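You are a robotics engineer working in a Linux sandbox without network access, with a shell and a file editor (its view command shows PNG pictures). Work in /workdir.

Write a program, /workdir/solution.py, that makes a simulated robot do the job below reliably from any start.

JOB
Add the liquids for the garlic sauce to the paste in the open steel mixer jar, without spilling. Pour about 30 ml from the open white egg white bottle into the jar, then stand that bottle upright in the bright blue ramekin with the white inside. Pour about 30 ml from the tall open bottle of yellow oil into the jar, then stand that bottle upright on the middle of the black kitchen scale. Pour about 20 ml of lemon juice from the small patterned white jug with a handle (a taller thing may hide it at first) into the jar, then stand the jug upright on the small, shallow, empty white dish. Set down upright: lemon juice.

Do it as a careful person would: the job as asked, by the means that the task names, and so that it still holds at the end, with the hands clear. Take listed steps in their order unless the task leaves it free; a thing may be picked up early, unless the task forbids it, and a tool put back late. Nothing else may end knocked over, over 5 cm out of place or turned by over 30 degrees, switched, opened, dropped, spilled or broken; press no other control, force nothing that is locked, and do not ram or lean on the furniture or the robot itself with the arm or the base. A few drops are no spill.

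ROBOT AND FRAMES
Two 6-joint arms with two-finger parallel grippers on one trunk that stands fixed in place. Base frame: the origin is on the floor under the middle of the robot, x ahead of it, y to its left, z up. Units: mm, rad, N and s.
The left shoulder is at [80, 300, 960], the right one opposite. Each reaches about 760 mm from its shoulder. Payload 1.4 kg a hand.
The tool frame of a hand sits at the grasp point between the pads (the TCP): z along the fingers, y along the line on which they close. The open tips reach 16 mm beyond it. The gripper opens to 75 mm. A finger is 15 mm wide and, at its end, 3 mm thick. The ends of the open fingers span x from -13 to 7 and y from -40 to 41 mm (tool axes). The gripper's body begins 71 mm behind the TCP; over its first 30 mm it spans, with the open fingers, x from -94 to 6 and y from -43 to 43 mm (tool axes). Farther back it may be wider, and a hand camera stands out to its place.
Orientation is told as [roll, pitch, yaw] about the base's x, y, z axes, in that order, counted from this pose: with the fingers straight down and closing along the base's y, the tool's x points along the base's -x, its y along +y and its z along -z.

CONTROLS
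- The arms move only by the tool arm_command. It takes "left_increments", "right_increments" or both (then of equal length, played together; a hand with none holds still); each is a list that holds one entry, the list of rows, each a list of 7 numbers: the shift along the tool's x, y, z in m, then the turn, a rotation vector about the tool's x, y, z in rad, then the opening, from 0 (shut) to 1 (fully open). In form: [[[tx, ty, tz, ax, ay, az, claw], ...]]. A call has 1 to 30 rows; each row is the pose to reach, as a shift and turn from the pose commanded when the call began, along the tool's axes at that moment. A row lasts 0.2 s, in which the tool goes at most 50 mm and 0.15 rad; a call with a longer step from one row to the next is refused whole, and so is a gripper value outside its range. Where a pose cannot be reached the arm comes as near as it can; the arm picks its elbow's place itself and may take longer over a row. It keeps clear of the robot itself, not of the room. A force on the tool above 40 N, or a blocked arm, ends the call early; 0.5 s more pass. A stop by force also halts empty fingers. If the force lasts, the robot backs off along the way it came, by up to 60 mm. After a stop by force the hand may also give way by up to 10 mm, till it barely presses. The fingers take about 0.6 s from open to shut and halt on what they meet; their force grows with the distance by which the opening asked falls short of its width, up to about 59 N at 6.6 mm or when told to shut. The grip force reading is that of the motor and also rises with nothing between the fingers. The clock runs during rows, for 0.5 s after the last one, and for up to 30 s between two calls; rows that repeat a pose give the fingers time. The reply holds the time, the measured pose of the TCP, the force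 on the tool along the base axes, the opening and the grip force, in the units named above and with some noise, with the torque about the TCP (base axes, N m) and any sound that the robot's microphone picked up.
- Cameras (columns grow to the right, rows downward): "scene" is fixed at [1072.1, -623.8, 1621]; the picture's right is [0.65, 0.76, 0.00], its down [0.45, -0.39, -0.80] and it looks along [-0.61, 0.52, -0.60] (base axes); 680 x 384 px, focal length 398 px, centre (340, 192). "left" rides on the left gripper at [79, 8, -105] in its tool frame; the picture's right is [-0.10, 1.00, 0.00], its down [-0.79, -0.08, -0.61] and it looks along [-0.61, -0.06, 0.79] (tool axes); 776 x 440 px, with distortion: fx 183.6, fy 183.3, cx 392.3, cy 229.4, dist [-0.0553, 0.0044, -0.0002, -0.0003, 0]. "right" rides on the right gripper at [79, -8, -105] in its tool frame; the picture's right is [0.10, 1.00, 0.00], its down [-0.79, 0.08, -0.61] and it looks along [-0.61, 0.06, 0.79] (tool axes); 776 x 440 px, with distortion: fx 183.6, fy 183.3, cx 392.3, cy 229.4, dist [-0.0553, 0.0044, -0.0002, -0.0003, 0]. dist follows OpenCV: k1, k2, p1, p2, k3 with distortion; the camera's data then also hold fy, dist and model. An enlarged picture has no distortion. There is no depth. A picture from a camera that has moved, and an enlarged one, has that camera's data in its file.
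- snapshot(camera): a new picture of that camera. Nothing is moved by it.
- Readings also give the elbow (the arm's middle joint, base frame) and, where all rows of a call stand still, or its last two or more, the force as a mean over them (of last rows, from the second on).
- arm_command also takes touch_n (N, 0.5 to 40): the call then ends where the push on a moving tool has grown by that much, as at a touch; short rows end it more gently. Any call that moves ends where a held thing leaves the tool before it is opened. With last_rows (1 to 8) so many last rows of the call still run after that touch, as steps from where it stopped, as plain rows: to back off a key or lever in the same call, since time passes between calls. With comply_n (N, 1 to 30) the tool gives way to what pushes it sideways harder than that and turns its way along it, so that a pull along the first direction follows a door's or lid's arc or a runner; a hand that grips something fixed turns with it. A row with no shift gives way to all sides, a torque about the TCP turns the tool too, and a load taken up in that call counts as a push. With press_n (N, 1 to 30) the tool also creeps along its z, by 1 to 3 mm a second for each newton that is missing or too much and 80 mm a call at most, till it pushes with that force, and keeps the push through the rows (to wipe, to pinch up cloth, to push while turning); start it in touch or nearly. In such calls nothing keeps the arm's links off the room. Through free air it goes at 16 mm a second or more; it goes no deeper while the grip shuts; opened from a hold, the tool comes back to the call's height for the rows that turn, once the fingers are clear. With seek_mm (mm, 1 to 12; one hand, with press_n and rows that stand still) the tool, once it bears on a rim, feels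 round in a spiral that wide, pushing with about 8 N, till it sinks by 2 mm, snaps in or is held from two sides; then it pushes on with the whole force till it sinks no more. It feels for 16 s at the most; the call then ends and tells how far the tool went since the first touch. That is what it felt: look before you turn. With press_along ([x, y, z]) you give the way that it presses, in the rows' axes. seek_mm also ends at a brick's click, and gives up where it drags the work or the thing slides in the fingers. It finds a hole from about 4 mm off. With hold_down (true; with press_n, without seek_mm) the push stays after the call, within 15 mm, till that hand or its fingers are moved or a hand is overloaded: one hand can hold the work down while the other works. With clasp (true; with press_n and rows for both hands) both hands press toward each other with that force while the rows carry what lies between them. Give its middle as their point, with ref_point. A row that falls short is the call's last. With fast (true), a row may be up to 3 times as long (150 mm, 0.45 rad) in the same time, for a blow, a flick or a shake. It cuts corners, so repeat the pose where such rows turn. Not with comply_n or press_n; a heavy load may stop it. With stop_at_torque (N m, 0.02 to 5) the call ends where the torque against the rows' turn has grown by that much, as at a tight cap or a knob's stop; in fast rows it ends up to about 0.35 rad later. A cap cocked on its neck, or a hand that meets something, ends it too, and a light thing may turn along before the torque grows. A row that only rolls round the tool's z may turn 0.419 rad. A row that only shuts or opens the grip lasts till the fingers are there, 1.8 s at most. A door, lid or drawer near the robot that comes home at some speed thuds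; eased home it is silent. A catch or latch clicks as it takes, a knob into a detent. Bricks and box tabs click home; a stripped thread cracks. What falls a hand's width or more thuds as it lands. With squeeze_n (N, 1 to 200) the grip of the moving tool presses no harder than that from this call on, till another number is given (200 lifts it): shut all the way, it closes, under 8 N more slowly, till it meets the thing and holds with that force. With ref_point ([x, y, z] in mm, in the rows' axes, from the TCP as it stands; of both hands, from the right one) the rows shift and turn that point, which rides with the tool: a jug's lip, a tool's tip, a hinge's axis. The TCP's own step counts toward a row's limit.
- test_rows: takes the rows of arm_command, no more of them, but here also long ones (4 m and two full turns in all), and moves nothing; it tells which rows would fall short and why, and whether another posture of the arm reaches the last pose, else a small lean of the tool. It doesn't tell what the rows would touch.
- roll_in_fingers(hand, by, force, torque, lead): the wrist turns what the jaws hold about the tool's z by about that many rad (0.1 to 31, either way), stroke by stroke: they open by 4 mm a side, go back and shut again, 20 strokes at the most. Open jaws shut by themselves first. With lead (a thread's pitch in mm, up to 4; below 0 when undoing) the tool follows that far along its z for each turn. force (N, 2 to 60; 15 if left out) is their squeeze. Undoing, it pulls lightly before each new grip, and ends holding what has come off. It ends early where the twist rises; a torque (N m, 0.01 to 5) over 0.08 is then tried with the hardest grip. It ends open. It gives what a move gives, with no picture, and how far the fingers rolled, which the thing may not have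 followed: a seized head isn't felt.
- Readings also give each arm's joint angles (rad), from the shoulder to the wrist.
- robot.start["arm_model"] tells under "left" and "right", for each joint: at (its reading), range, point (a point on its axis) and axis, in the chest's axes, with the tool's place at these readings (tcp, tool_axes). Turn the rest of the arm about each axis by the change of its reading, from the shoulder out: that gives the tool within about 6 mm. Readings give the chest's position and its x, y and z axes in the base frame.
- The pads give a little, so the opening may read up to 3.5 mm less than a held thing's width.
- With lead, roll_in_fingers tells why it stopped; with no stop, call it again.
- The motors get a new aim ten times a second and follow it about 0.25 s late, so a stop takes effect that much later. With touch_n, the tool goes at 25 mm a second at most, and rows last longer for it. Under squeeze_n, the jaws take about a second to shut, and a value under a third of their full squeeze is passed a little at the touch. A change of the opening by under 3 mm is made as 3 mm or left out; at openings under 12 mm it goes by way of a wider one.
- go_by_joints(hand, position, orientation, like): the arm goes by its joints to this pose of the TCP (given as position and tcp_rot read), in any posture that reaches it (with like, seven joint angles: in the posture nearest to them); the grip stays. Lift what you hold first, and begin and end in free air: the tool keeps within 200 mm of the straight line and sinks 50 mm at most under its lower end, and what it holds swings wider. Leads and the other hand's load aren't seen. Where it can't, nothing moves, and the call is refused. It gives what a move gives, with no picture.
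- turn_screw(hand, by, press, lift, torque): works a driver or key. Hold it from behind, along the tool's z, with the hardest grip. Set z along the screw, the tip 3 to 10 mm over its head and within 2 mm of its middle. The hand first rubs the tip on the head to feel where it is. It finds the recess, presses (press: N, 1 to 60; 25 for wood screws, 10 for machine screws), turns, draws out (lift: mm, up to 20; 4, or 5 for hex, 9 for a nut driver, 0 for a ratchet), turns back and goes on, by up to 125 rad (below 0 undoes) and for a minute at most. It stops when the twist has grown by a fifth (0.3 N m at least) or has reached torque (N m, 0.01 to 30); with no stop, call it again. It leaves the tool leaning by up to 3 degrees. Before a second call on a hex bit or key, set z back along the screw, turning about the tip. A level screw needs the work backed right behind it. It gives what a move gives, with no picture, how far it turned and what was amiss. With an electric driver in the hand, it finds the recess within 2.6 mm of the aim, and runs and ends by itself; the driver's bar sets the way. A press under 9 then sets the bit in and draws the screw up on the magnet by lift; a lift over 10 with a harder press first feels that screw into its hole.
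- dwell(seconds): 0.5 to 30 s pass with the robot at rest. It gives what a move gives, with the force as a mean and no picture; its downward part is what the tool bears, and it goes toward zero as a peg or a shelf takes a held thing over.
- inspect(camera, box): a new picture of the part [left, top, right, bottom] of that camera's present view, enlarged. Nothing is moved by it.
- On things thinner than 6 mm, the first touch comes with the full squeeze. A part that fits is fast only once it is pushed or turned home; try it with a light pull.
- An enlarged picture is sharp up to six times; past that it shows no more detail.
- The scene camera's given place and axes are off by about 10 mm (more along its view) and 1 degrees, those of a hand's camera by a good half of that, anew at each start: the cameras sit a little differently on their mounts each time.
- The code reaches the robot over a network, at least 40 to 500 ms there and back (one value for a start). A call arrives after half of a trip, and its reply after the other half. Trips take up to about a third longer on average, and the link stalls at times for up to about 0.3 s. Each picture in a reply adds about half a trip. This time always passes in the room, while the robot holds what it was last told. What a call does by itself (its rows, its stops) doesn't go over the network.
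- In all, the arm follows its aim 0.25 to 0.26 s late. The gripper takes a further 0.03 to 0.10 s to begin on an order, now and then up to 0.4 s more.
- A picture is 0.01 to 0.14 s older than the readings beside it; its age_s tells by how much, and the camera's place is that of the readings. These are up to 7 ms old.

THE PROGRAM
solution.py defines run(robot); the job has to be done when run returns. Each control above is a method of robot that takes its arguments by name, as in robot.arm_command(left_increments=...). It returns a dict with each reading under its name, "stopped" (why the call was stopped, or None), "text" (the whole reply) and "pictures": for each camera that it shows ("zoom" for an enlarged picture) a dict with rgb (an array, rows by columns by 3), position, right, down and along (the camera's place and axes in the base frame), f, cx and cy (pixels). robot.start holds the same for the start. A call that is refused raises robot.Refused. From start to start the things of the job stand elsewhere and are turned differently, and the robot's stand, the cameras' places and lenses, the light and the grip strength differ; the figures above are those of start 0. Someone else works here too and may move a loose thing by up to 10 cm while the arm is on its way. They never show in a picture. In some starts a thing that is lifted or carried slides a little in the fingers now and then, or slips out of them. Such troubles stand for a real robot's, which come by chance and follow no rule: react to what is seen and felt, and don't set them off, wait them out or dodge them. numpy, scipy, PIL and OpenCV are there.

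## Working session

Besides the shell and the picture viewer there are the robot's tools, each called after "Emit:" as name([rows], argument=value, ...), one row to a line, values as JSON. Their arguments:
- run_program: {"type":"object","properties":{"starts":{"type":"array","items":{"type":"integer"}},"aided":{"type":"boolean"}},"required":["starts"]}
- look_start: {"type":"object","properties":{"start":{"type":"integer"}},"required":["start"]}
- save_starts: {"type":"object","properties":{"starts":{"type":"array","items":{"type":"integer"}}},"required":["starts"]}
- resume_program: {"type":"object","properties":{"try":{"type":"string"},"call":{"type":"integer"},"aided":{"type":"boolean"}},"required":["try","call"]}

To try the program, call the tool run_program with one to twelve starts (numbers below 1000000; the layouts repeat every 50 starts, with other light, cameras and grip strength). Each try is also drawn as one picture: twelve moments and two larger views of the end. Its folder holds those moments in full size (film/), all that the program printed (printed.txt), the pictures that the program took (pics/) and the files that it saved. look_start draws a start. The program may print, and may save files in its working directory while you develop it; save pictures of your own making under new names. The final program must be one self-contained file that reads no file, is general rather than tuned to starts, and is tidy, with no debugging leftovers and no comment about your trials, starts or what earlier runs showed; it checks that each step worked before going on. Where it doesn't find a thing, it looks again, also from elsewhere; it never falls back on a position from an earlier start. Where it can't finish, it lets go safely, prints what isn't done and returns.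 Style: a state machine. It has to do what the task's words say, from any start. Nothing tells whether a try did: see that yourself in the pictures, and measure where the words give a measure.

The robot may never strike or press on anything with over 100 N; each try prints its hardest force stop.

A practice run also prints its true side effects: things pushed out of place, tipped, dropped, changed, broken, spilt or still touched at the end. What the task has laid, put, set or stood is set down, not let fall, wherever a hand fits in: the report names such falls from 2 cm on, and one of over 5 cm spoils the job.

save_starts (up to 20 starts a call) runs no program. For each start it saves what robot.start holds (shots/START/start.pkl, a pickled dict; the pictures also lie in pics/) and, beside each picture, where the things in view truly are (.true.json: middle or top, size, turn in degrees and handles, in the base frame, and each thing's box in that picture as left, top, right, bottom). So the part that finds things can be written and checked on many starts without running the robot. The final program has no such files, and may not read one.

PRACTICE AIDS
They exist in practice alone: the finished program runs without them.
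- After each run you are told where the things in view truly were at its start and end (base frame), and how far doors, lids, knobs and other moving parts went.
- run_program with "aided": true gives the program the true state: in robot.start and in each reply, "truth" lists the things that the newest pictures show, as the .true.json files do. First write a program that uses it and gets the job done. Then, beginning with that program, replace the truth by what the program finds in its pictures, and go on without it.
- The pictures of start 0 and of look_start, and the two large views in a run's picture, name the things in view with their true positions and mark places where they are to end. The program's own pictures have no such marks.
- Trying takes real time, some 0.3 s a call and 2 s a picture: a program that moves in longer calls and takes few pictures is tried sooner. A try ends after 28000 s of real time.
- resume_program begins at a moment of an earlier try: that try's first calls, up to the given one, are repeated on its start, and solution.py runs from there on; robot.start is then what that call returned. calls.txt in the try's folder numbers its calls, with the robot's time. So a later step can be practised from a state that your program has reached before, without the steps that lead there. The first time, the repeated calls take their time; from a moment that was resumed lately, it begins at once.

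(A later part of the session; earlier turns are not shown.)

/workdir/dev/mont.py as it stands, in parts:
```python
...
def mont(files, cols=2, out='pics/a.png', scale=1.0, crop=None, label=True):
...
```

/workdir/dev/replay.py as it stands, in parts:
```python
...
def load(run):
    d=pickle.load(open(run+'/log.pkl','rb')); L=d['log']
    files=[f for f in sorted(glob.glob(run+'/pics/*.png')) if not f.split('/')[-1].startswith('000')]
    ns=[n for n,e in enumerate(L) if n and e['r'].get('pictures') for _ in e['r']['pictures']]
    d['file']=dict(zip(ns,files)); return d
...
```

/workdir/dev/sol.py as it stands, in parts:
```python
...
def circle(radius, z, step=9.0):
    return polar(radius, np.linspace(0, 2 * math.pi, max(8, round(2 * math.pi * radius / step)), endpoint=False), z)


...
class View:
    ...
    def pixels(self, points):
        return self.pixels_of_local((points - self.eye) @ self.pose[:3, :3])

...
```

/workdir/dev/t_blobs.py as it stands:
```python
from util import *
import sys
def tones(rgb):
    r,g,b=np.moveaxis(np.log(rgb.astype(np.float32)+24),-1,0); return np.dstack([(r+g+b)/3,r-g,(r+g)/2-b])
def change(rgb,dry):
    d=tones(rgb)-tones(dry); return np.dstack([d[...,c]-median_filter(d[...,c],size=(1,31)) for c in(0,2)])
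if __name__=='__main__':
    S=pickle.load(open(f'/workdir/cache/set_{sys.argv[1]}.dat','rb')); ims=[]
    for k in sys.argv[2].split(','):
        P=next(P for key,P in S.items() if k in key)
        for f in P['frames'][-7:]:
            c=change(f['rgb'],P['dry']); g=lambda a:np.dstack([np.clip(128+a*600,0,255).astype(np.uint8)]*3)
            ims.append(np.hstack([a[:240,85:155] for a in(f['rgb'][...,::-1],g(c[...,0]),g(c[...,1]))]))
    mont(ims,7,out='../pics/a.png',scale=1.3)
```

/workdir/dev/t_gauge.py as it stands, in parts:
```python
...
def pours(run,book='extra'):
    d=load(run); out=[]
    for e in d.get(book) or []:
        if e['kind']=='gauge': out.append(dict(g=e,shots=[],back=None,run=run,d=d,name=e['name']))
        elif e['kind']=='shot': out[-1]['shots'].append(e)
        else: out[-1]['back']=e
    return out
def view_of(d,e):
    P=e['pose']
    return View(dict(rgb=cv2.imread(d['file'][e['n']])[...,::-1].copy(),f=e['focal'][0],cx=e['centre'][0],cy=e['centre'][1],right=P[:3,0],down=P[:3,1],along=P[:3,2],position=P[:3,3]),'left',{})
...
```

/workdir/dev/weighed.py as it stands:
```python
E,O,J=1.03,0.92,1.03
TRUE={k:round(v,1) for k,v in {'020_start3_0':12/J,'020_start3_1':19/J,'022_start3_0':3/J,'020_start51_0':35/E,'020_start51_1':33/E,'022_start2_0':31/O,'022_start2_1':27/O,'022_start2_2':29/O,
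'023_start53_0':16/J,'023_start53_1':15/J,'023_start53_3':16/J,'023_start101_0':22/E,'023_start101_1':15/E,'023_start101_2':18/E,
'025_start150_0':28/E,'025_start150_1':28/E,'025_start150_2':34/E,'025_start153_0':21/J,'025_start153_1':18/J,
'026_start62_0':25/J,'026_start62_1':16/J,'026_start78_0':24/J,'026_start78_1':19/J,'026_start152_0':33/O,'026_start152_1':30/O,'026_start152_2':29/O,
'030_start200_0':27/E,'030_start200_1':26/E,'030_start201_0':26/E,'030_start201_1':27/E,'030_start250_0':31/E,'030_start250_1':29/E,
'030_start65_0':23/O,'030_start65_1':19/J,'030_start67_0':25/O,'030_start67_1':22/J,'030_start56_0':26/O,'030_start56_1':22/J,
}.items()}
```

View /workdir/pics/a.png

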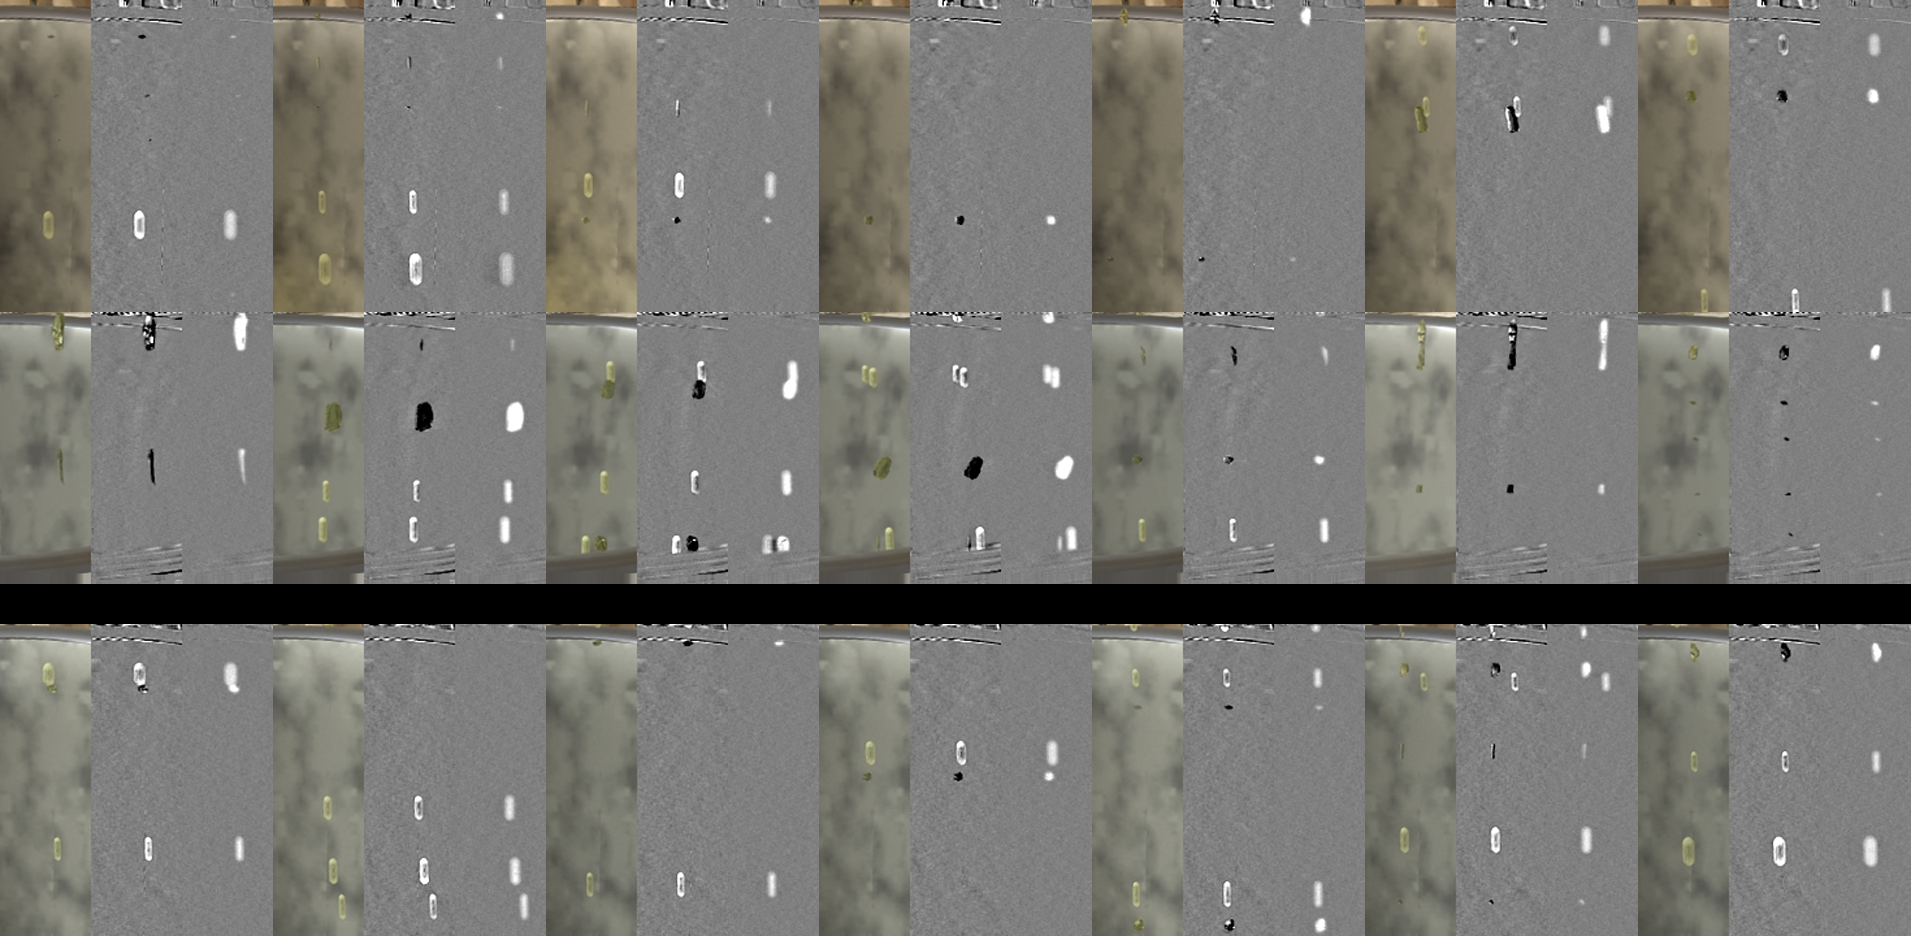

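```bash
cd /workdir; cat src/50_rig.py; cat dev/harness.py; cat dev/t_gauge.py; ls runs/031_start31; ls runs/031_start31/pics | wc -l; wc -l runs/031_start31/calls.txt; sed -n 150,200p runs/031_start31/calls.txt | cut -c1-160
```

```text
# ---------------------------------------------------------------- moving the arms and taking pictures

ROW_TIME = 0.2
MM_PER_STEP = np.array([1, 1, 1, 200, 200, 200])    # how far the hand's parts go for a shift or turn of the tool
JOINT_FRICTION = np.array([0.24, 0.28, 0.4, 0.42, 0.39, 0.3]) * DEG
JOINT_STIFFNESS = np.array([45, 45, 110, 10, 10, 11]) * 1000.0
COMMAND_RANGE = JOINT_RANGE + [0.012, -0.012] + np.outer(np.arange(6) == 2, [FOREARM_BEND + 0.05, 0])
BRISK, STEADY, SLOW, CREEP = (200.0, 0.62), (140.0, 0.5), (50.0, 0.25), (50.0, 0.1)


class Failed(Exception):
    """A step did not work."""


def densely(poses):
    """A path through these poses in small steps."""
    legs = [between(A, B, 2 + int(np.abs(difference(B, A) * MM_PER_STEP).max() / 15))
            for A, B in zip(poses, poses[1:])]
    return np.concatenate([legs[0][:1]] + [leg[1:] for leg in legs])


def timed(path, pace):
    """The poses along a path, one for each row, easing in and out."""
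    steps = difference(path[1:], path[:-1])
    durations = np.maximum(*(np.linalg.norm(part, axis=1) / speed for part, speed in zip(np.hsplit(steps, 2), pace))) + 1e-6
    ends = np.cumsum(durations)
    count = math.ceil(ends[-1] / ROW_TIME)
    count += min(count - 1, 2)
    rates = np.minimum(np.minimum(np.arange(1, count + 1), np.arange(count, 0, -1)), 3)
    times = np.cumsum(rates) / rates.sum() * ends[-1]
    k = np.minimum(np.searchsorted(ends, times), len(steps) - 1)
    return nudged(path[k], steps[k] * (1 + (times - ends[k]) / durations[k])[:, None])


class Arm:
    """One arm: its readings, what it holds, and what its soft joints need on top of a wanted posture."""

    def __init__(self, hand, calibration, readings):
        self.hand, self.calibration = hand, calibration
        self.read(readings)
        self.command, self.opening = forward(hand, self.q), FULL_OPENING
        self.last_way, self.bias = np.zeros(6), np.zeros(6)
        self.held, self.in_hand, self.weight = None, np.eye(4), 0.0

    def read(self, readings):
        self.q, self.width = joint_angles(readings, self.hand), readings[self.hand + '_gripper_width']

    @property
    def tool(self):
        return self.calibration.tool(self.hand, self.q)

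    def joints(self, T):
        return self.calibration.joints(self.hand, T)

    def parts(self):
        return self.calibration.arm_parts(self.hand, self.q, self.width)

    def sag(self, q):
        """How far each joint gives under one newton at the middle of the held thing."""
        middle = apply(self.in_hand, [0, 0, 0.38 * self.held.shape.height]) if self.held else np.zeros(3)
        height = apply(forward(self.hand, q[..., None, :] + 1e-3 * np.r_[np.zeros((1, 6)), np.eye(6)]), middle)[..., 2]
        return (height[..., 1:] - height[..., :1]) / 1e-3 / JOINT_STIFFNESS

    def commands(self, poses, weight):
        """The poses to command so that the tool goes through the given ones, its load changing to weight at the start."""
        q = self.joints(densely([self.tool, *poses]))[0]
        ways = [self.last_way]
        for step in np.diff(q, axis=0):
            ways.append(np.clip(ways[-1] + step / (0.1 * DEG), -1, 1))
        self.last_way, self.weight = ways[-1], weight
        wanted = np.clip(q + JOINT_FRICTION * ways + weight * self.sag(q) + self.bias, *COMMAND_RANGE.T)
        return np.concatenate([self.command[None], forward(self.hand, wanted)])

    def swing_to(self, q):
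        """The poses on the way to a posture if each joint turns evenly."""
        return list(self.calibration.tool(self.hand, np.linspace(self.q, q, 12)[1:]))

    def learn(self):
        """Put down what the joints lack of their command to the load first, and the rest to a bias."""
        lack = inverse(self.hand, self.command)[0] - self.q - JOINT_FRICTION * self.last_way
        sag = self.sag(self.q)
        if self.weight > 0:
            self.weight = max(0.1, lack @ sag / (sag @ sag))
        self.bias = lack - self.weight * sag


class Rig:
    """The robot: moves, grips and pictures."""

    def __init__(self, robot):
        self.robot, self.time = robot, robot.start['t']
        self.began = self.pause = 0.0
        self.world = World(robot.start)
        self.arms = {hand: Arm(hand, self.world.calibration, robot.start) for hand in SIDE}

    def other(self, arm):
        return next(other for other in self.arms.values() if other is not arm)

    def play(self, rows):
        """Command a list of poses for each of one or both arms."""
        length = max(map(len, rows.values()))
        for first in range(0, length, 30):
            call = {}
            for arm, poses in rows.items():
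                poses = poses[np.minimum(np.arange(first, min(first + 30, length)), len(poses) - 1)]
                steps = inv(arm.command) @ poses
                claw = np.full(len(poses), arm.opening / FULL_OPENING)
                call[arm.hand + '_increments'] = [np.c_[steps[:, :3, 3] / 1000, turn_of(steps[:, :3, :3]), claw].tolist()]
                arm.command = poses[-1]
            before, duration = self.time, ROW_TIME * len(poses) + 0.5
            self.take(self.robot.arm_command(**call), rows)
            self.began, self.pause = self.time - duration, self.time - duration - before

    def read(self, reply):
        self.time = reply['t']
        for arm in self.arms.values():
            arm.read(reply)
            if arm.held:
                arm.held.pose = arm.tool @ arm.in_hand

    def take(self, reply, moved):
        self.read(reply)
        short = any(arm.hand + ' hand out of reach' in reply['text'] for arm in moved)
        if reply['stopped'] or short:
            for arm in moved:
                self.stay(arm)
            raise Failed(reply['stopped'] or 'a pose was out of reach')

    def stay(self, arm):
        """A call that ends early leaves the commanded pose unknown: command one that keeps the arm where it is."""
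        arm.weight, arm.bias = arm.weight * (arm.width > 10), np.zeros(6)
        q = arm.q + arm.weight * arm.sag(arm.q)
        T = arm.command = forward(arm.hand, q)
        angles = Rotation.from_matrix(T[:3, :3] * [-1, 1, -1]).as_euler('xyz')
        try:
            self.read(self.robot.go_by_joints(hand=arm.hand, position=T[:3, 3].tolist(), orientation=angles.tolist(),
                                              like=np.insert(q, 2, 0).tolist()))
        except self.robot.Refused:
            arm.command = forward(arm.hand, arm.q)

    def move(self, arm, poses, pace=STEADY, weight=None):
        self.move_all({arm: poses}, pace, weight)

    def move_all(self, paths, pace=BRISK, weight=None):
        self.play({arm: timed(arm.commands(poses, arm.weight if weight is None else weight), pace) for arm, poses in paths.items()})
        for arm in paths:
            arm.learn()

    def nudge(self, arm, start, goal, pace):
        """Move on by the step between two poses, leaving the allowances for load and friction as they are."""
        q = inverse(arm.hand, arm.command)[0] + arm.joints(goal)[0] - arm.joints(start)[0]
        self.play({arm: timed(np.array([arm.command, forward(arm.hand, np.clip(q, *COMMAND_RANGE.T))]), pace)})

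    def settle(self, arm, T, within=2.0):
        for _ in range(3):
            if np.linalg.norm(difference(arm.tool, T) * [1, 1, 1, 120, 120, 120]) < within:
                break
            self.move(arm, [T], SLOW)

    def grip(self, arm, opening):
        arm.opening = opening
        self.play({arm: np.array([arm.command] * 4)})

    def view(self, picture, camera):
        view = View(picture, camera, {hand: (arm.q, arm.width) for hand, arm in self.arms.items()})
        view.pose = self.world.calibration.camera(view)
        return view

    def picture(self, camera):
        return self.view(self.robot.snapshot(camera=camera)['pictures'][camera], camera)

    def enlarged(self, wide, pixels):
        """A new, enlarged picture of the part of a wide view that has these pixels."""
        low = np.clip(pixels.min(0), 0, wide.size - 20)
        high = np.clip(pixels.max(0), low + 19, wide.size - 1)
        reply = self.robot.inspect(camera=wide.camera, box=[*map(float, low), *map(float, high)])
        return self.view(reply['pictures']['zoom'], wide.camera)


"""Development wrapper: logs every call, prints notes, compares with the truth."""
import sys, os, time, pickle, traceback
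import sol
from sol import *
from util import true_pose, NAMES
np.set_printoptions(precision=1, suppress=True, linewidth=200)
import re; START=int((re.search(r'start(\d+)',os.getcwd()) or [0,0])[1])
def fmt(w):
    if isinstance(w,(float,np.floating)): return f'{w:.2f}'
    if isinstance(w,list): return '['+' '.join(map(fmt,w))+']'
    return str(w)
class Logged:
    def __init__(s,robot):
        s.robot=robot; s.start=robot.start; s.log=[]; s.truth={}; s.Refused=robot.Refused; s.n=0; s.keep('start',{},robot.start)
    def keep(s,name,kw,r):
        for t in r.get('truth') or []: s.truth[t['name']]=t
        s.log.append(dict(name=name,kw=kw,r={k:(v if k!='pictures' else {c:{a:b for a,b in p.items() if a!='rgb'} for c,p in v.items()}) for k,v in r.items() if k!='text'}))
    def __getattr__(s,name):
        def call(**kw):
            r=getattr(s.robot,name)(**kw); s.n+=1; s.keep(name,kw,r)
            if r.get('stopped'): print(s.n,'   STOPPED',r['stopped'])
            for k in r:
                if 'out of reach' in k or 'short' in k: print(s.n,'   REACH',k[:40],str(r[k])[:90])
            return r
        return call
def note_to(L):
    def note(*w): print(f'{L.n:3d}',' '.join(map(fmt,w)),flush=True)
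    return note
def compare(job,L):
    known=[t for t in job.world.others() if NAMES.get(t.name) in L.truth]
    if not known: return
    E=np.array([difference(t.pose,true_pose(L.truth,t.name)) for t in known]); m=np.median(E[:,:2],0)
    print('   vs truth: shift',m,' '.join(f'{t.name}{e[:2]-m}'+(f'{e[5]/DEG:.0f}d' if t.shape.turnable else '') for t,e in zip(known,E)),'missing',[t.name for t in job.things.values() if t.pose is None])
class Traced(Job):
    last=None; troubles=()
    def __init__(self,L):
        super().__init__(L); self.L=L; self.extra=[]; self.extra2=[]; self.troubles=[]; self.weighings=0
    def enter(self,state):
        if state.__name__!=self.last: self.note('STATE',state.__name__,self.rig.time)
        if self.last=='survey': compare(self,self.L)
        self.last=state.__name__
    def trace(self):
        e=sys.exc_info()[1]; self.troubles.append(f'{self.L.n} {self.last}: {str(e)[:70]}')
        if not isinstance(e,Failed): traceback.print_exc(file=sys.stdout)
    twice=()
    def record(self,kind,flow=None):
        rig,w,d=self.rig,self.watch,self.dose; tilt=lean(self.thing.pose)/DEG
        if kind=='ready':
            self.second=None
            if self.thing.name in self.twice: self.second=self.by_hand if w is not self.by_hand else self.watch_from(self.first_view,self.scene_view(self.things['jar'].pose[:3,3]))
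            self.ns={id(x):next(n for n in range(self.L.n,0,-1) if self.L.log[n]['kw'].get('camera')==x.wide.camera and self.L.log[n]['name']=='inspect') for x in (w,self.second) if x}
        for w,book in (w,self.extra),(self.second,self.extra2):
            if w is None: continue
            e=dict(kind=kind,name=self.thing.name,n=self.L.n,cycle=self.weighings,t=rig.time,began=rig.began,pause=rig.pause,tilt=tilt,hand=self.arm.hand,camera=w.wide.camera)
            if kind=='ready':
                v=w.gauge.view; e.update(kind='gauge',n=self.ns[id(w)],pose=v.pose,focal=v.focal,centre=v.centre,lip=w.gauge.lip,jar=shift(w.offset)@self.things['jar'].pose)
            if kind=='shot':
                if w is self.second:
                    try: f2=w.width()[0]
                    except Failed: f2=-1.
                    self.note('      second',f2,'rows',w.gauge.rows); e['n']=self.L.n
                else: self.note('   t',rig.time,'cmd',self.tilt,'tilt',tilt,'flow',flow,'model',d.mean(d.flow),'poured',d.mean(d.poured),'fill',d.mean(d.filling),'rows',w.gauge.rows)
                v,parts=w.last
                e.update(age=v.age,vessel=self.thing.pose.copy(),lip=self.way.lip_at(self.arm.tool)+w.offset,pose=v.pose,focal=v.focal,centre=v.centre,weight=self.arm.weight,q=self.arm.q,parts=[p.astype(np.float32) for p in parts],flow=flow)
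            book.append(e)
def main(robot,cls=Traced):
    out=sys.stdout; sys.stdout=open('notes.txt','w',1); L=Logged(robot); t0=time.time(); World.note=staticmethod(note_to(L))
    job=cls(L)
    try: job.run()
    except BaseException as e: traceback.print_exc(file=sys.stdout); print('ERROR',repr(e)[:200],file=out)
    pickle.dump(dict(log=L.log,errors=job.world.calibration.errors,extra=job.extra,extra2=job.extra2),open('log.pkl','wb'))
    import resource; print('sim',job.rig.time,'real',round(time.time()-t0),'MB',resource.getrusage(0).ru_maxrss//1024,'poured',{k:round(v) for k,v in job.poured.items()},'left',[k for k,v in job.errands.items() if v],job.troubles,file=out); sys.stdout=out
from replay import *
import sys,glob,os
def pours(run,book='extra'):
    d=load(run); out=[]
    for e in d.get(book) or []:
        if e['kind']=='gauge': out.append(dict(g=e,shots=[],back=None,run=run,d=d,name=e['name']))
        elif e['kind']=='shot': out[-1]['shots'].append(e)
        else: out[-1]['back']=e
    return out
def view_of(d,e):
    P=e['pose']
    return View(dict(rgb=cv2.imread(d['file'][e['n']])[...,::-1].copy(),f=e['focal'][0],cx=e['centre'][0],cy=e['centre'][1],right=P[:3,0],down=P[:3,1],along=P[:3,2],position=P[:3,3]),'left',{})
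def regauge(p,ims=None):
    g=Gauge(view_of(p['d'],p['g']),p['g']['jar'],p['g']['lip'],VESSELS[p['name']].liquid.smear); out=[]
    for e in p['shots']:
        v=view_of(p['d'],e); f=g.width(v,e['parts']); out.append(dict(flow=f,rows=g.rows,**{a:e[a] for a in('tilt','t','began','pause','age','n')}))
        if ims is not None and f is not None:
            im=np.clip(128+g.sharp*1200,0,255).astype(np.uint8); im=np.dstack([im]*3); im[~(g.free&g.mouth)]//=np.array([1,1,2],np.uint8); im[g.shown[1]>0,2]=255
            im=np.vstack([remap(v.rgb,g.pixels)[...,::-1],im])[:,45:195].copy(); cv2.putText(im,f"{e['tilt']:.1f} {f:.1f}",(2,14),0,0.5,(0,255,255),1); ims.append(im)
    return out
if __name__=='__main__':
    if sys.argv[1]=='cache':
        for r in sorted(glob.glob('../runs/'+sys.argv[2]+'*')):
            if not os.path.exists(r+'/log.pkl'): continue
            for k,p in enumerate(pours(r)):
                if p['shots']: pickle.dump(dict(name=p['name'],frames=regauge(p),back=p['back'],g={a:p['g'][a] for a in('t','tilt')}),open(f'/workdir/cache/{r[8:]}_{k}.pkl','wb'))
    else:
        ims=[]
        for a in sys.argv[3:]:
            r,k,sl=a.split(','); p=pours('../runs/'+r,'extra2' if k[0]=='s' else 'extra')[int(k.strip('s'))]; i=[]; regauge(p,i); ims+=eval('i[%s]'%sl)
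        mont(ims,int(sys.argv[1]),out='../pics/a.png',scale=float(sys.argv[2]))
calls.txt
film
film.png
pics
printed.txt
solution.py
386
356 runs/031_start31/calls.txt
150 200.8 s arm_command
151 201.1 s snapshot
152 201.6 s inspect
153 202.1 s inspect
154 202.5 s inspect
155 203.0 s snapshot
156 203.5 s snapshot
157 208.9 s arm_command
158 209.2 s snapshot
159 209.7 s inspect
160 210.2 s snapshot
161 210.6 s snapshot
162 213.5 s arm_command
163 216.6 s arm_command
164 216.9 s snapshot
165 220.8 s arm_command
166 221.1 s snapshot
167 222.4 s arm_command
168 222.7 s snapshot
169 223.2 s inspect
170 225.2 s arm_command
171 225.5 s inspect
172 227.5 s arm_command
173 227.8 s inspect
174 229.8 s arm_command
175 230.1 s inspect
176 232.1 s arm_command
177 232.4 s inspect
178 234.4 s arm_command
179 234.7 s inspect
180 236.4 s arm_command
181 236.7 s inspect
182 237.9 s arm_command
183 238.2 s inspect
184 239.4 s arm_command
185 239.8 s inspect
186 241.0 s arm_command
187 241.3 s inspect
188 242.5 s arm_command
189 242.8 s inspect
190 244.0 s arm_command
191 244.3 s inspect
192 245.5 s arm_command
193 245.8 s inspect
194 247.0 s arm_command
195 247.3 s inspect
196 248.5 s arm_command
197 248.8 s inspect
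198 250.0 s arm_command
199 250.3 s inspect
200 251.5 s arm_command
```

```bash
cd /workdir/dev; ls ../runs/031_start31/pics | sed 's/^[0-9]*_//' | sort | uniq -c; ls ../runs/031_start31/pics | sed -n 100,130p; cat replay.py fpours.py; python3 - <<'E'
import pickle
d=pickle.load(open('/workdir/runs/030_start65/log.pkl','rb'))
L=d['log']
import collections
print(collections.Counter((e['name'],tuple(e['r'].get('pictures',{}))) for e in L))
k=[i for i,e in enumerate(L) if e['name']=='inspect'][30]
for e in L[k-1:k+2]: print(e['name'],{a:(b if a in('t','pictures') else '') for a,b in e['r'].items()})
E
ls -la --time-style=full-iso ../runs/031_start31/ ../runs/030_start65 | head -30; grep -n "age" ../src/30_vision.py | head
```

```text
     36 left.json
     36 left.png
     51 right.json
     51 right.png
      1 scene.json
      1 scene.png
    105 zoom.json
    105 zoom.png
092_zoom.png
094_zoom.json
094_zoom.png
096_zoom.json
096_zoom.png
099_zoom.json
099_zoom.png
101_zoom.json
101_zoom.png
103_zoom.json
103_zoom.png
105_zoom.json
105_zoom.png
107_zoom.json
107_zoom.png
110_zoom.json
110_zoom.png
112_zoom.json
112_zoom.png
114_zoom.json
114_zoom.png
121_zoom.json
121_zoom.png
122_zoom.json
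122_zoom.png
123_zoom.json
123_zoom.png
124_left.json
124_left.png
125_right.json
125_right.png
"""Rebuild views of a logged run."""
from util import *
import os
def load(run):
    d=pickle.load(open(run+'/log.pkl','rb')); L=d['log']
    files=[f for f in sorted(glob.glob(run+'/pics/*.png')) if not f.split('/')[-1].startswith('000')]
    ns=[n for n,e in enumerate(L) if n and e['r'].get('pictures') for _ in e['r']['pictures']]
    d['file']=dict(zip(ns,files)); return d
def world_of(d,n):
    L=d['log']; s=dict(L[0]['r']); s['pictures']={c:dict(p,rgb=np.zeros((8,8,3),np.uint8)) for c,p in s['pictures'].items()}
    w=World(s); w.calibration.errors=d['errors']; tr={}
    for e in L[:n+1]:
        for t in e['r'].get('truth') or []: tr[t['name']]=t
    for k,t in w.things.items():
        if NAMES[k] in tr: t.pose=true_pose(tr,k)
    return w
def view_at(d,w,n):
    L=d['log']; r=[e['r'] for e in L[:n] if 'left_joint angles' in e['r']][-1]
    p=dict(next(iter(L[n]['r']['pictures'].values())),rgb=cv2.imread(d['file'][n])[...,::-1].copy())
    v=View(p,L[n]['kw']['camera'],{h:(joint_angles(r,h),r[h+'_gripper_width']) for h in SIDE}); v.pose=w.calibration.camera(v); return v
"""find the pours of a final run: runs of (arm_command, inspect)"""
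from fcalls import *
import json,numpy as np
def pours_of(run):
    calls=[l.split() for l in open(run+'/calls.txt') if l[0].isdigit()]; out=[]; cur=[]
    for a,b in zip(calls,calls[1:]):
        if a[3]=='arm_command' and b[3]=='inspect' and (not cur or int(b[0])==cur[-1][0]+2): cur.append((int(b[0]),float(a[1])))
        elif cur and int(b[0])>=cur[-1][0]+2:
            if len(cur)>4: out.append(cur)
            cur=[]
            if a[3]=='arm_command' and b[3]=='inspect': cur.append((int(b[0]),float(a[1])))
    return out
if __name__=='__main__':
    for r in sorted(glob.glob('../runs/'+sys.argv[1]+'*')):
        for p in pours_of(r): print(r[8:],p[0][0],p[-1][0],len(p),' '.join(f'{t-p[0][1]:.1f}' for n,t in p))
Counter({('arm_command', ()): 209, ('inspect', ('zoom',)): 107, ('snapshot', ('right',)): 101, ('snapshot', ('left',)): 23, ('start', ('scene', 'right', 'left')): 1})
arm_command {'stopped': '', 't': 137.0, 'left_position': '', 'left_tcp_rot': '', 'left_ft_force': '', 'left_torque': '', 'left_gripper_width': '', 'left_finger_force': '', 'left_joint angles': '', 'left_elbow': '', 'right_position': '', 'right_tcp_rot': '', 'right_ft_force': '', 'right_torque': '', 'right_gripper_width': '', 'right_finger_force': '', 'right_joint angles': '', 'right_elbow': '', "right joints allow a turn about the tool's z of": '', 'chest position': '', 'chest axes': '', 'truth': '', 'pictures': {}}
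inspect {'stopped': '', '5.32 times; it has an f, cx and cy of its own': '', 'truth': '', 'pictures': {'zoom': {'position': array([ 344.3,  124.9, 1207.4]), 'right': array([0.5904, 0.7995, 0.1102]), 'down': array([-0.2017,  0.014 ,  0.9794]), 'along': array([ 0.7815, -0.6004,  0.1695]), 'f': 976.7, 'cx': 391.9, 'cy': 964.4, 'age_s': 0.038}}}
arm_command {'stopped': '', 't': 138.1, 'left_position': '', 'left_tcp_rot': '', 'left_ft_force': '', 'left_torque': '', 'left_gripper_width': '', 'left_finger_force': '', 'left_joint angles': '', 'left_elbow': '', 'right_position': '', 'right_tcp_rot': '', 'right_ft_force': '', 'right_torque': '', 'right_gripper_width': '', 'right_finger_force': '', 'right_joint angles': '', 'right_elbow': '', "right joints allow a turn about the tool's z of": '', 'chest position': '', 'chest axes': '', 'truth': '', 'pictures': {}}
../runs/030_start65:
total 3580
drwxr-xr-x  4 agent agent    4096 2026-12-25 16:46:52.128202856 +0000 .
drwxr-xr-x 92 agent agent    4096 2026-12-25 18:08:19.324381479 +0000 ..
-rw-r--r--  1 agent agent    9553 1970-01-01 00:00:00.000000000 +0000 calls.txt
drwxr-xr-x  2 agent agent    4096 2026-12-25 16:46:52.096202855 +0000 film
-rw-r--r--  1 agent agent 1435626 1970-01-01 00:00:00.000000000 +0000 film.png
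-rw-r--r--  1 agent agent 2077851 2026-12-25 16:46:02.140201029 +0000 log.pkl
-rw-r--r--  1 agent agent   15981 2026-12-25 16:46:02.127277231 +0000 notes.txt
drwxr-xr-x  2 agent agent   20480 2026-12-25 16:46:02.111635372 +0000 pics
-rw-r--r--  1 agent agent     242 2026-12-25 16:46:02.140201029 +0000 printed.txt
-rw-r--r--  1 agent agent     328 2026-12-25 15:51:00.456803826 +0000 solution.py
-rw-r--r--  1 agent agent   15826 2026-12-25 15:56:30.982034045 +0000 w0.png
-rw-r--r--  1 agent agent   16443 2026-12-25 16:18:17.000225550 +0000 w1.png
-rw-r--r--  1 agent agent   16571 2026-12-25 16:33:15.600272149 +0000 w2.png
-rw-r--r--  1 agent agent   16399 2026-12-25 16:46:02.127277231 +0000 w3.png

../runs/031_start31/:
total 1676
drwxr-xr-x  4 agent agent    4096 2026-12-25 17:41:08.700321881 +0000 .
drwxr-xr-x 92 agent agent    4096 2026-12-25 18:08:19.324381479 +0000 ..
-rw-r--r--  1 agent agent    7691 1970-01-01 00:00:00.000000000 +0000 calls.txt
drwxr-xr-x  2 agent agent    4096 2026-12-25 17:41:08.504321874 +0000 film
-rw-r--r--  1 agent agent 1570964 1970-01-01 00:00:00.000000000 +0000 film.png
drwxr-xr-x  2 agent agent   16384 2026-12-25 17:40:16.263116889 +0000 pics
-rw-r--r--  1 agent agent      63 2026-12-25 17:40:19.933309090 +0000 printed.txt
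-rw-r--r--  1 agent agent  100420 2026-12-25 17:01:17.381560037 +0000 solution.py
3:def remap(image, uv):
5:    values = cv2.remap(image, flat, None, cv2.INTER_LINEAR, borderMode=cv2.BORDER_REPLICATE)
6:    return values.reshape(uv.shape[:-1] + image.shape[2:])
9:def blurred(image, sigma):
10:    return cv2.GaussianBlur(image, (0, 0), sigma)
18:        self.level, self.fingers, self.age = None, None, picture.get('age_s', 0.0)
```

```bash
cd /workdir/dev; cat fcalls.py | head -30; python3 fpours.py 031; python3 - <<'E'
from t_gauge import *
ims=[]
for r,k in (('022_start2',0),('026_start152',0),('030_start65',0),('030_start67',0),('030_start56',0),('022_start2',2)):
    p=pours('../runs/'+r)[k]; e=p['shots'][-4]; im=cv2.imread(p['d']['file'][e['n']]); v=view_of(p['d'],e)
    u=v.pixels(e['lip'][None])[0]; cv2.circle(im,tuple(np.round(u).astype(int)),5,(0,0,255),1); print(r,u,v.focal,np.linalg.norm(e['lip']-v.eye),e['lip']-v.eye); ims.append(im)
mont(ims,2,out='../pics/a.png')
E
```

```text
"""pictures of a final run by call number: fcalls.py RUN n,n COLS SCALE [crop]"""
import sys,glob,cv2
from mont import mont
def files_of(run):
    calls=[l.split() for l in open(run+'/calls.txt') if l[0].isdigit()]
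    ns=[int(c[0]) for c in calls if c[3] in('snapshot','inspect')]
    fs=sorted([f for f in glob.glob(run+'/pics/*.png') if not f.split('/')[-1].startswith('000')],key=lambda f:int(f.split('/')[-1].split('_')[0]))
    assert len(ns)==len(fs),(len(ns),len(fs))
    return dict(zip(ns,fs))
if __name__=='__main__':
    F=files_of('../runs/'+sys.argv[1]); ims=[]; crop=eval(sys.argv[5]) if len(sys.argv)>5 else None
    for n in eval('['+sys.argv[2]+']'):
        f=F[n]; im=cv2.imread(f)
        if crop and im.shape[1]==776 and 'zoom' not in f: im=im[crop[1]:crop[3],crop[0]:crop[2]]
        if 'zoom' not in f and 'scene' not in f: im=im[::-1,::-1].copy()
        cv2.putText(im,str(n),(3,16),0,0.6,(0,255,255),2); ims.append(im)
    mont(ims,int(sys.argv[3]),out='../pics/a.png',scale=float(sys.argv[4]))
031_start30 57 95 20 0.0 2.0 3.9 5.9 7.8 9.8 11.7 13.5 15.0 16.2 17.4 18.5 19.7 21.0 22.2 23.4 24.5 25.7 26.8 28.0
031_start30 160 224 33 0.0 1.9 3.9 5.8 7.8 9.3 10.6 11.8 13.0 14.2 15.3 16.5 17.6 18.8 19.9 21.1 22.2 23.4 24.5 25.7 26.8 28.0 29.1 30.3 31.5 32.6 33.7 34.9 36.1 37.2 38.4 39.5 40.7
031_start30 297 331 18 0.0 2.0 4.0 5.9 7.9 9.5 11.0 12.6 13.8 14.9 16.1 17.3 18.4 19.6 21.2 22.3 23.5 24.7
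031_start31 59 97 20 0.0 2.3 4.6 6.9 9.2 11.5 13.8 15.7 17.6 19.5 21.0 22.6 24.1 25.6 27.1 28.6 30.1 31.6 33.1 34.7
031_start31 171 225 28 0.0 2.3 4.6 6.9 9.2 11.2 12.7 14.2 15.8 17.3 18.8 20.3 21.8 23.3 24.8 26.3 27.9 29.4 30.9 32.4 33.9 35.4 37.0 38.5 40.0 41.5 43.0 44.5
031_start31 305 329 13 0.0 2.3 4.6 7.0 8.5 10.0 11.5 13.0 14.5 16.1 17.7 19.2 20.7
031_start32 61 97 19 0.0 2.1 4.3 6.3 8.4 10.4 12.5 13.8 15.0 16.3 17.5 18.8 20.1 21.3 22.6 23.9 25.1 26.4 27.6
031_start32 167 213 24 0.0 2.0 4.1 6.1 8.2 9.8 11.1 12.3 13.6 14.9 16.2 17.4 18.7 19.9 21.2 22.5 23.7 25.0 26.3 27.5 28.7 30.0 31.2 32.5
031_start32 284 314 16 0.0 2.1 4.1 6.2 8.3 9.9 11.2 13.0 14.6 15.9 17.2 18.4 19.6 20.9 22.5 23.7
031_start33 57 103 24 0.0 1.7 3.4 5.1 6.8 8.5 10.2 11.5 12.4 13.4 14.4 15.3 16.2 17.1 18.0 19.0 19.9 20.8 21.7 22.6 23.5 24.4 25.3 26.2
031_start33 183 239 29 0.0 1.7 3.4 5.1 6.8 8.1 9.0 10.0 10.9 11.8 12.7 13.6 14.5 15.4 16.3 17.2 18.1 19.0 19.9 20.9 21.7 22.7 23.7 24.6 25.5 26.4 27.5 28.4 29.3
031_start33 312 344 17 0.0 1.8 3.5 5.2 6.5 7.4 8.6 9.5 10.4 11.3 12.2 13.2 14.1 15.0 16.3 17.2 18.2
022_start2 [370.52 528.8 ] [915.6 915.6] 278.7911368219226 [ 225.78 -147.25  -71.17]
026_start152 [375.3  561.21] [968.6 968.6] 286.9744158546267 [ 231.06 -156.33  -67.29]
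030_start65 [367.7  528.02] [976.7 976.7] 291.0489032496951 [ 231.33 -158.97  -76.98]
030_start67 [385.23 544.48] [887.3 887.3] 280.2064509202324 [ 235.   -135.81  -69.63]
030_start56 [370.35 547.33] [943.4 943.4] 282.71483948369604 [ 231.62 -147.37  -67.53]
022_start2 [366.37 520.71] [935.3 935.3] 280.78377568679497 [ 227.46 -148.28  -71.51]
```

View /workdir/pics/a.png

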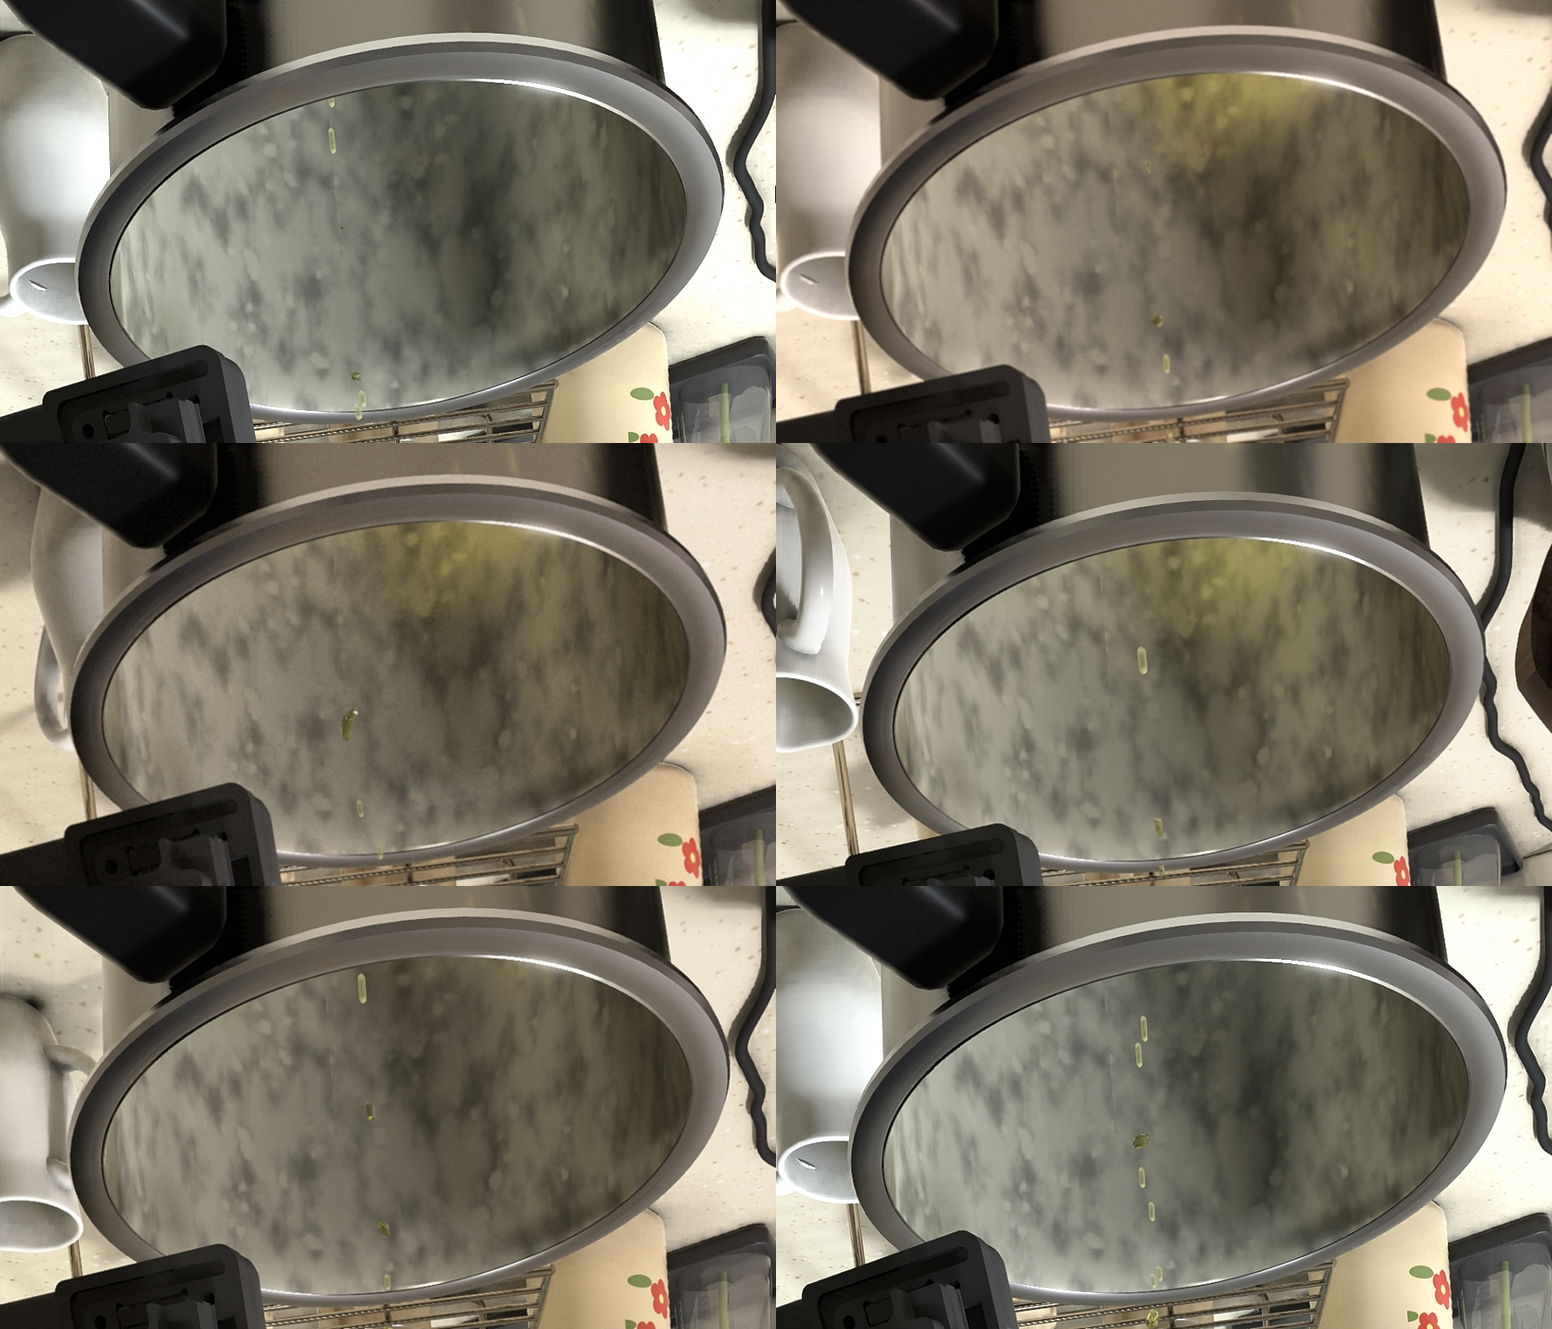

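```bash
cd /workdir/dev; (python3 t_oilset.py jug > /tmp/j.txt &  python3 t_oilset.py egg > /tmp/e.txt; wait); cat /tmp/j.txt /tmp/e.txt; sed -i 's/for f in P\[.frames.\]\[-7:\]/for f in P["frames"][-7:]/' t_blobs.py; python3 t_blobs.py jug 026_start62_0,026_start62_1,030_start67_1,023_start53_0
```

```text
020_start3_0 11.7 (255, 240, 3) top 14 rows [20, 75] 13
020_start3_1 18.4 (251, 240, 3) top 15 rows [25, 73] 16
022_start3_0 2.9 (272, 240, 3) top 34 rows [41, 98] 20
023_start53_0 15.5 (273, 240, 3) top 13 rows [25, 76] 27
023_start53_1 14.6 (274, 240, 3) top 12 rows [33, 77] 32
023_start53_3 15.5 (176, 240, 3) top 21 rows [39, 64] 40
025_start153_0 20.4 (277, 240, 3) top 33 rows [40, 99] 17
025_start153_1 17.5 (285, 240, 3) top 7 rows [39, 75] 18
026_start62_0 24.3 (175, 240, 3) top 46 rows [52, 82] 14
026_start62_1 15.5 (175, 240, 3) top 43 rows [52, 79] 15
026_start78_0 23.3 (175, 240, 3) top 44 rows [51, 81] 11
026_start78_1 18.4 (181, 240, 3) top 43 rows [50, 82] 14
030_start65_1 18.4 (183, 240, 3) top 22 rows [30, 65] 15
030_start67_1 21.4 (274, 240, 3) top 36 rows [43, 101] 13
030_start56_1 21.4 (282, 240, 3) top 34 rows [42, 101] 17
020_start51_0 34.0 (315, 240, 3) top 22 rows [29, 95] 21
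020_start51_1 32.0 (303, 240, 3) top 23 rows [29, 94] 27
023_start101_0 21.4 (291, 240, 3) top 22 rows [29, 92] 29
023_start101_1 14.6 (303, 240, 3) top 21 rows [27, 93] 33
023_start101_2 17.5 (309, 240, 3) top 21 rows [27, 95] 36
025_start150_0 27.2 (218, 240, 3) top 32 rows [44, 83] 19
025_start150_1 27.2 (218, 240, 3) top 27 rows [37, 77] 20
025_start150_2 33.0 (220, 240, 3) top 42 rows [62, 92] 24
030_start200_0 26.2 (234, 240, 3) top 42 rows [48, 97] 23
030_start200_1 25.2 (231, 240, 3) top 42 rows [55, 97] 27
030_start201_0 25.2 (305, 240, 3) top 23 rows [35, 96] 19
030_start201_1 26.2 (306, 240, 3) top 22 rows [36, 95] 24
030_start250_0 30.1 (202, 240, 3) top 34 rows [38, 81] 20
030_start250_1 28.2 (213, 240, 3) top 43 rows [57, 93] 24
```

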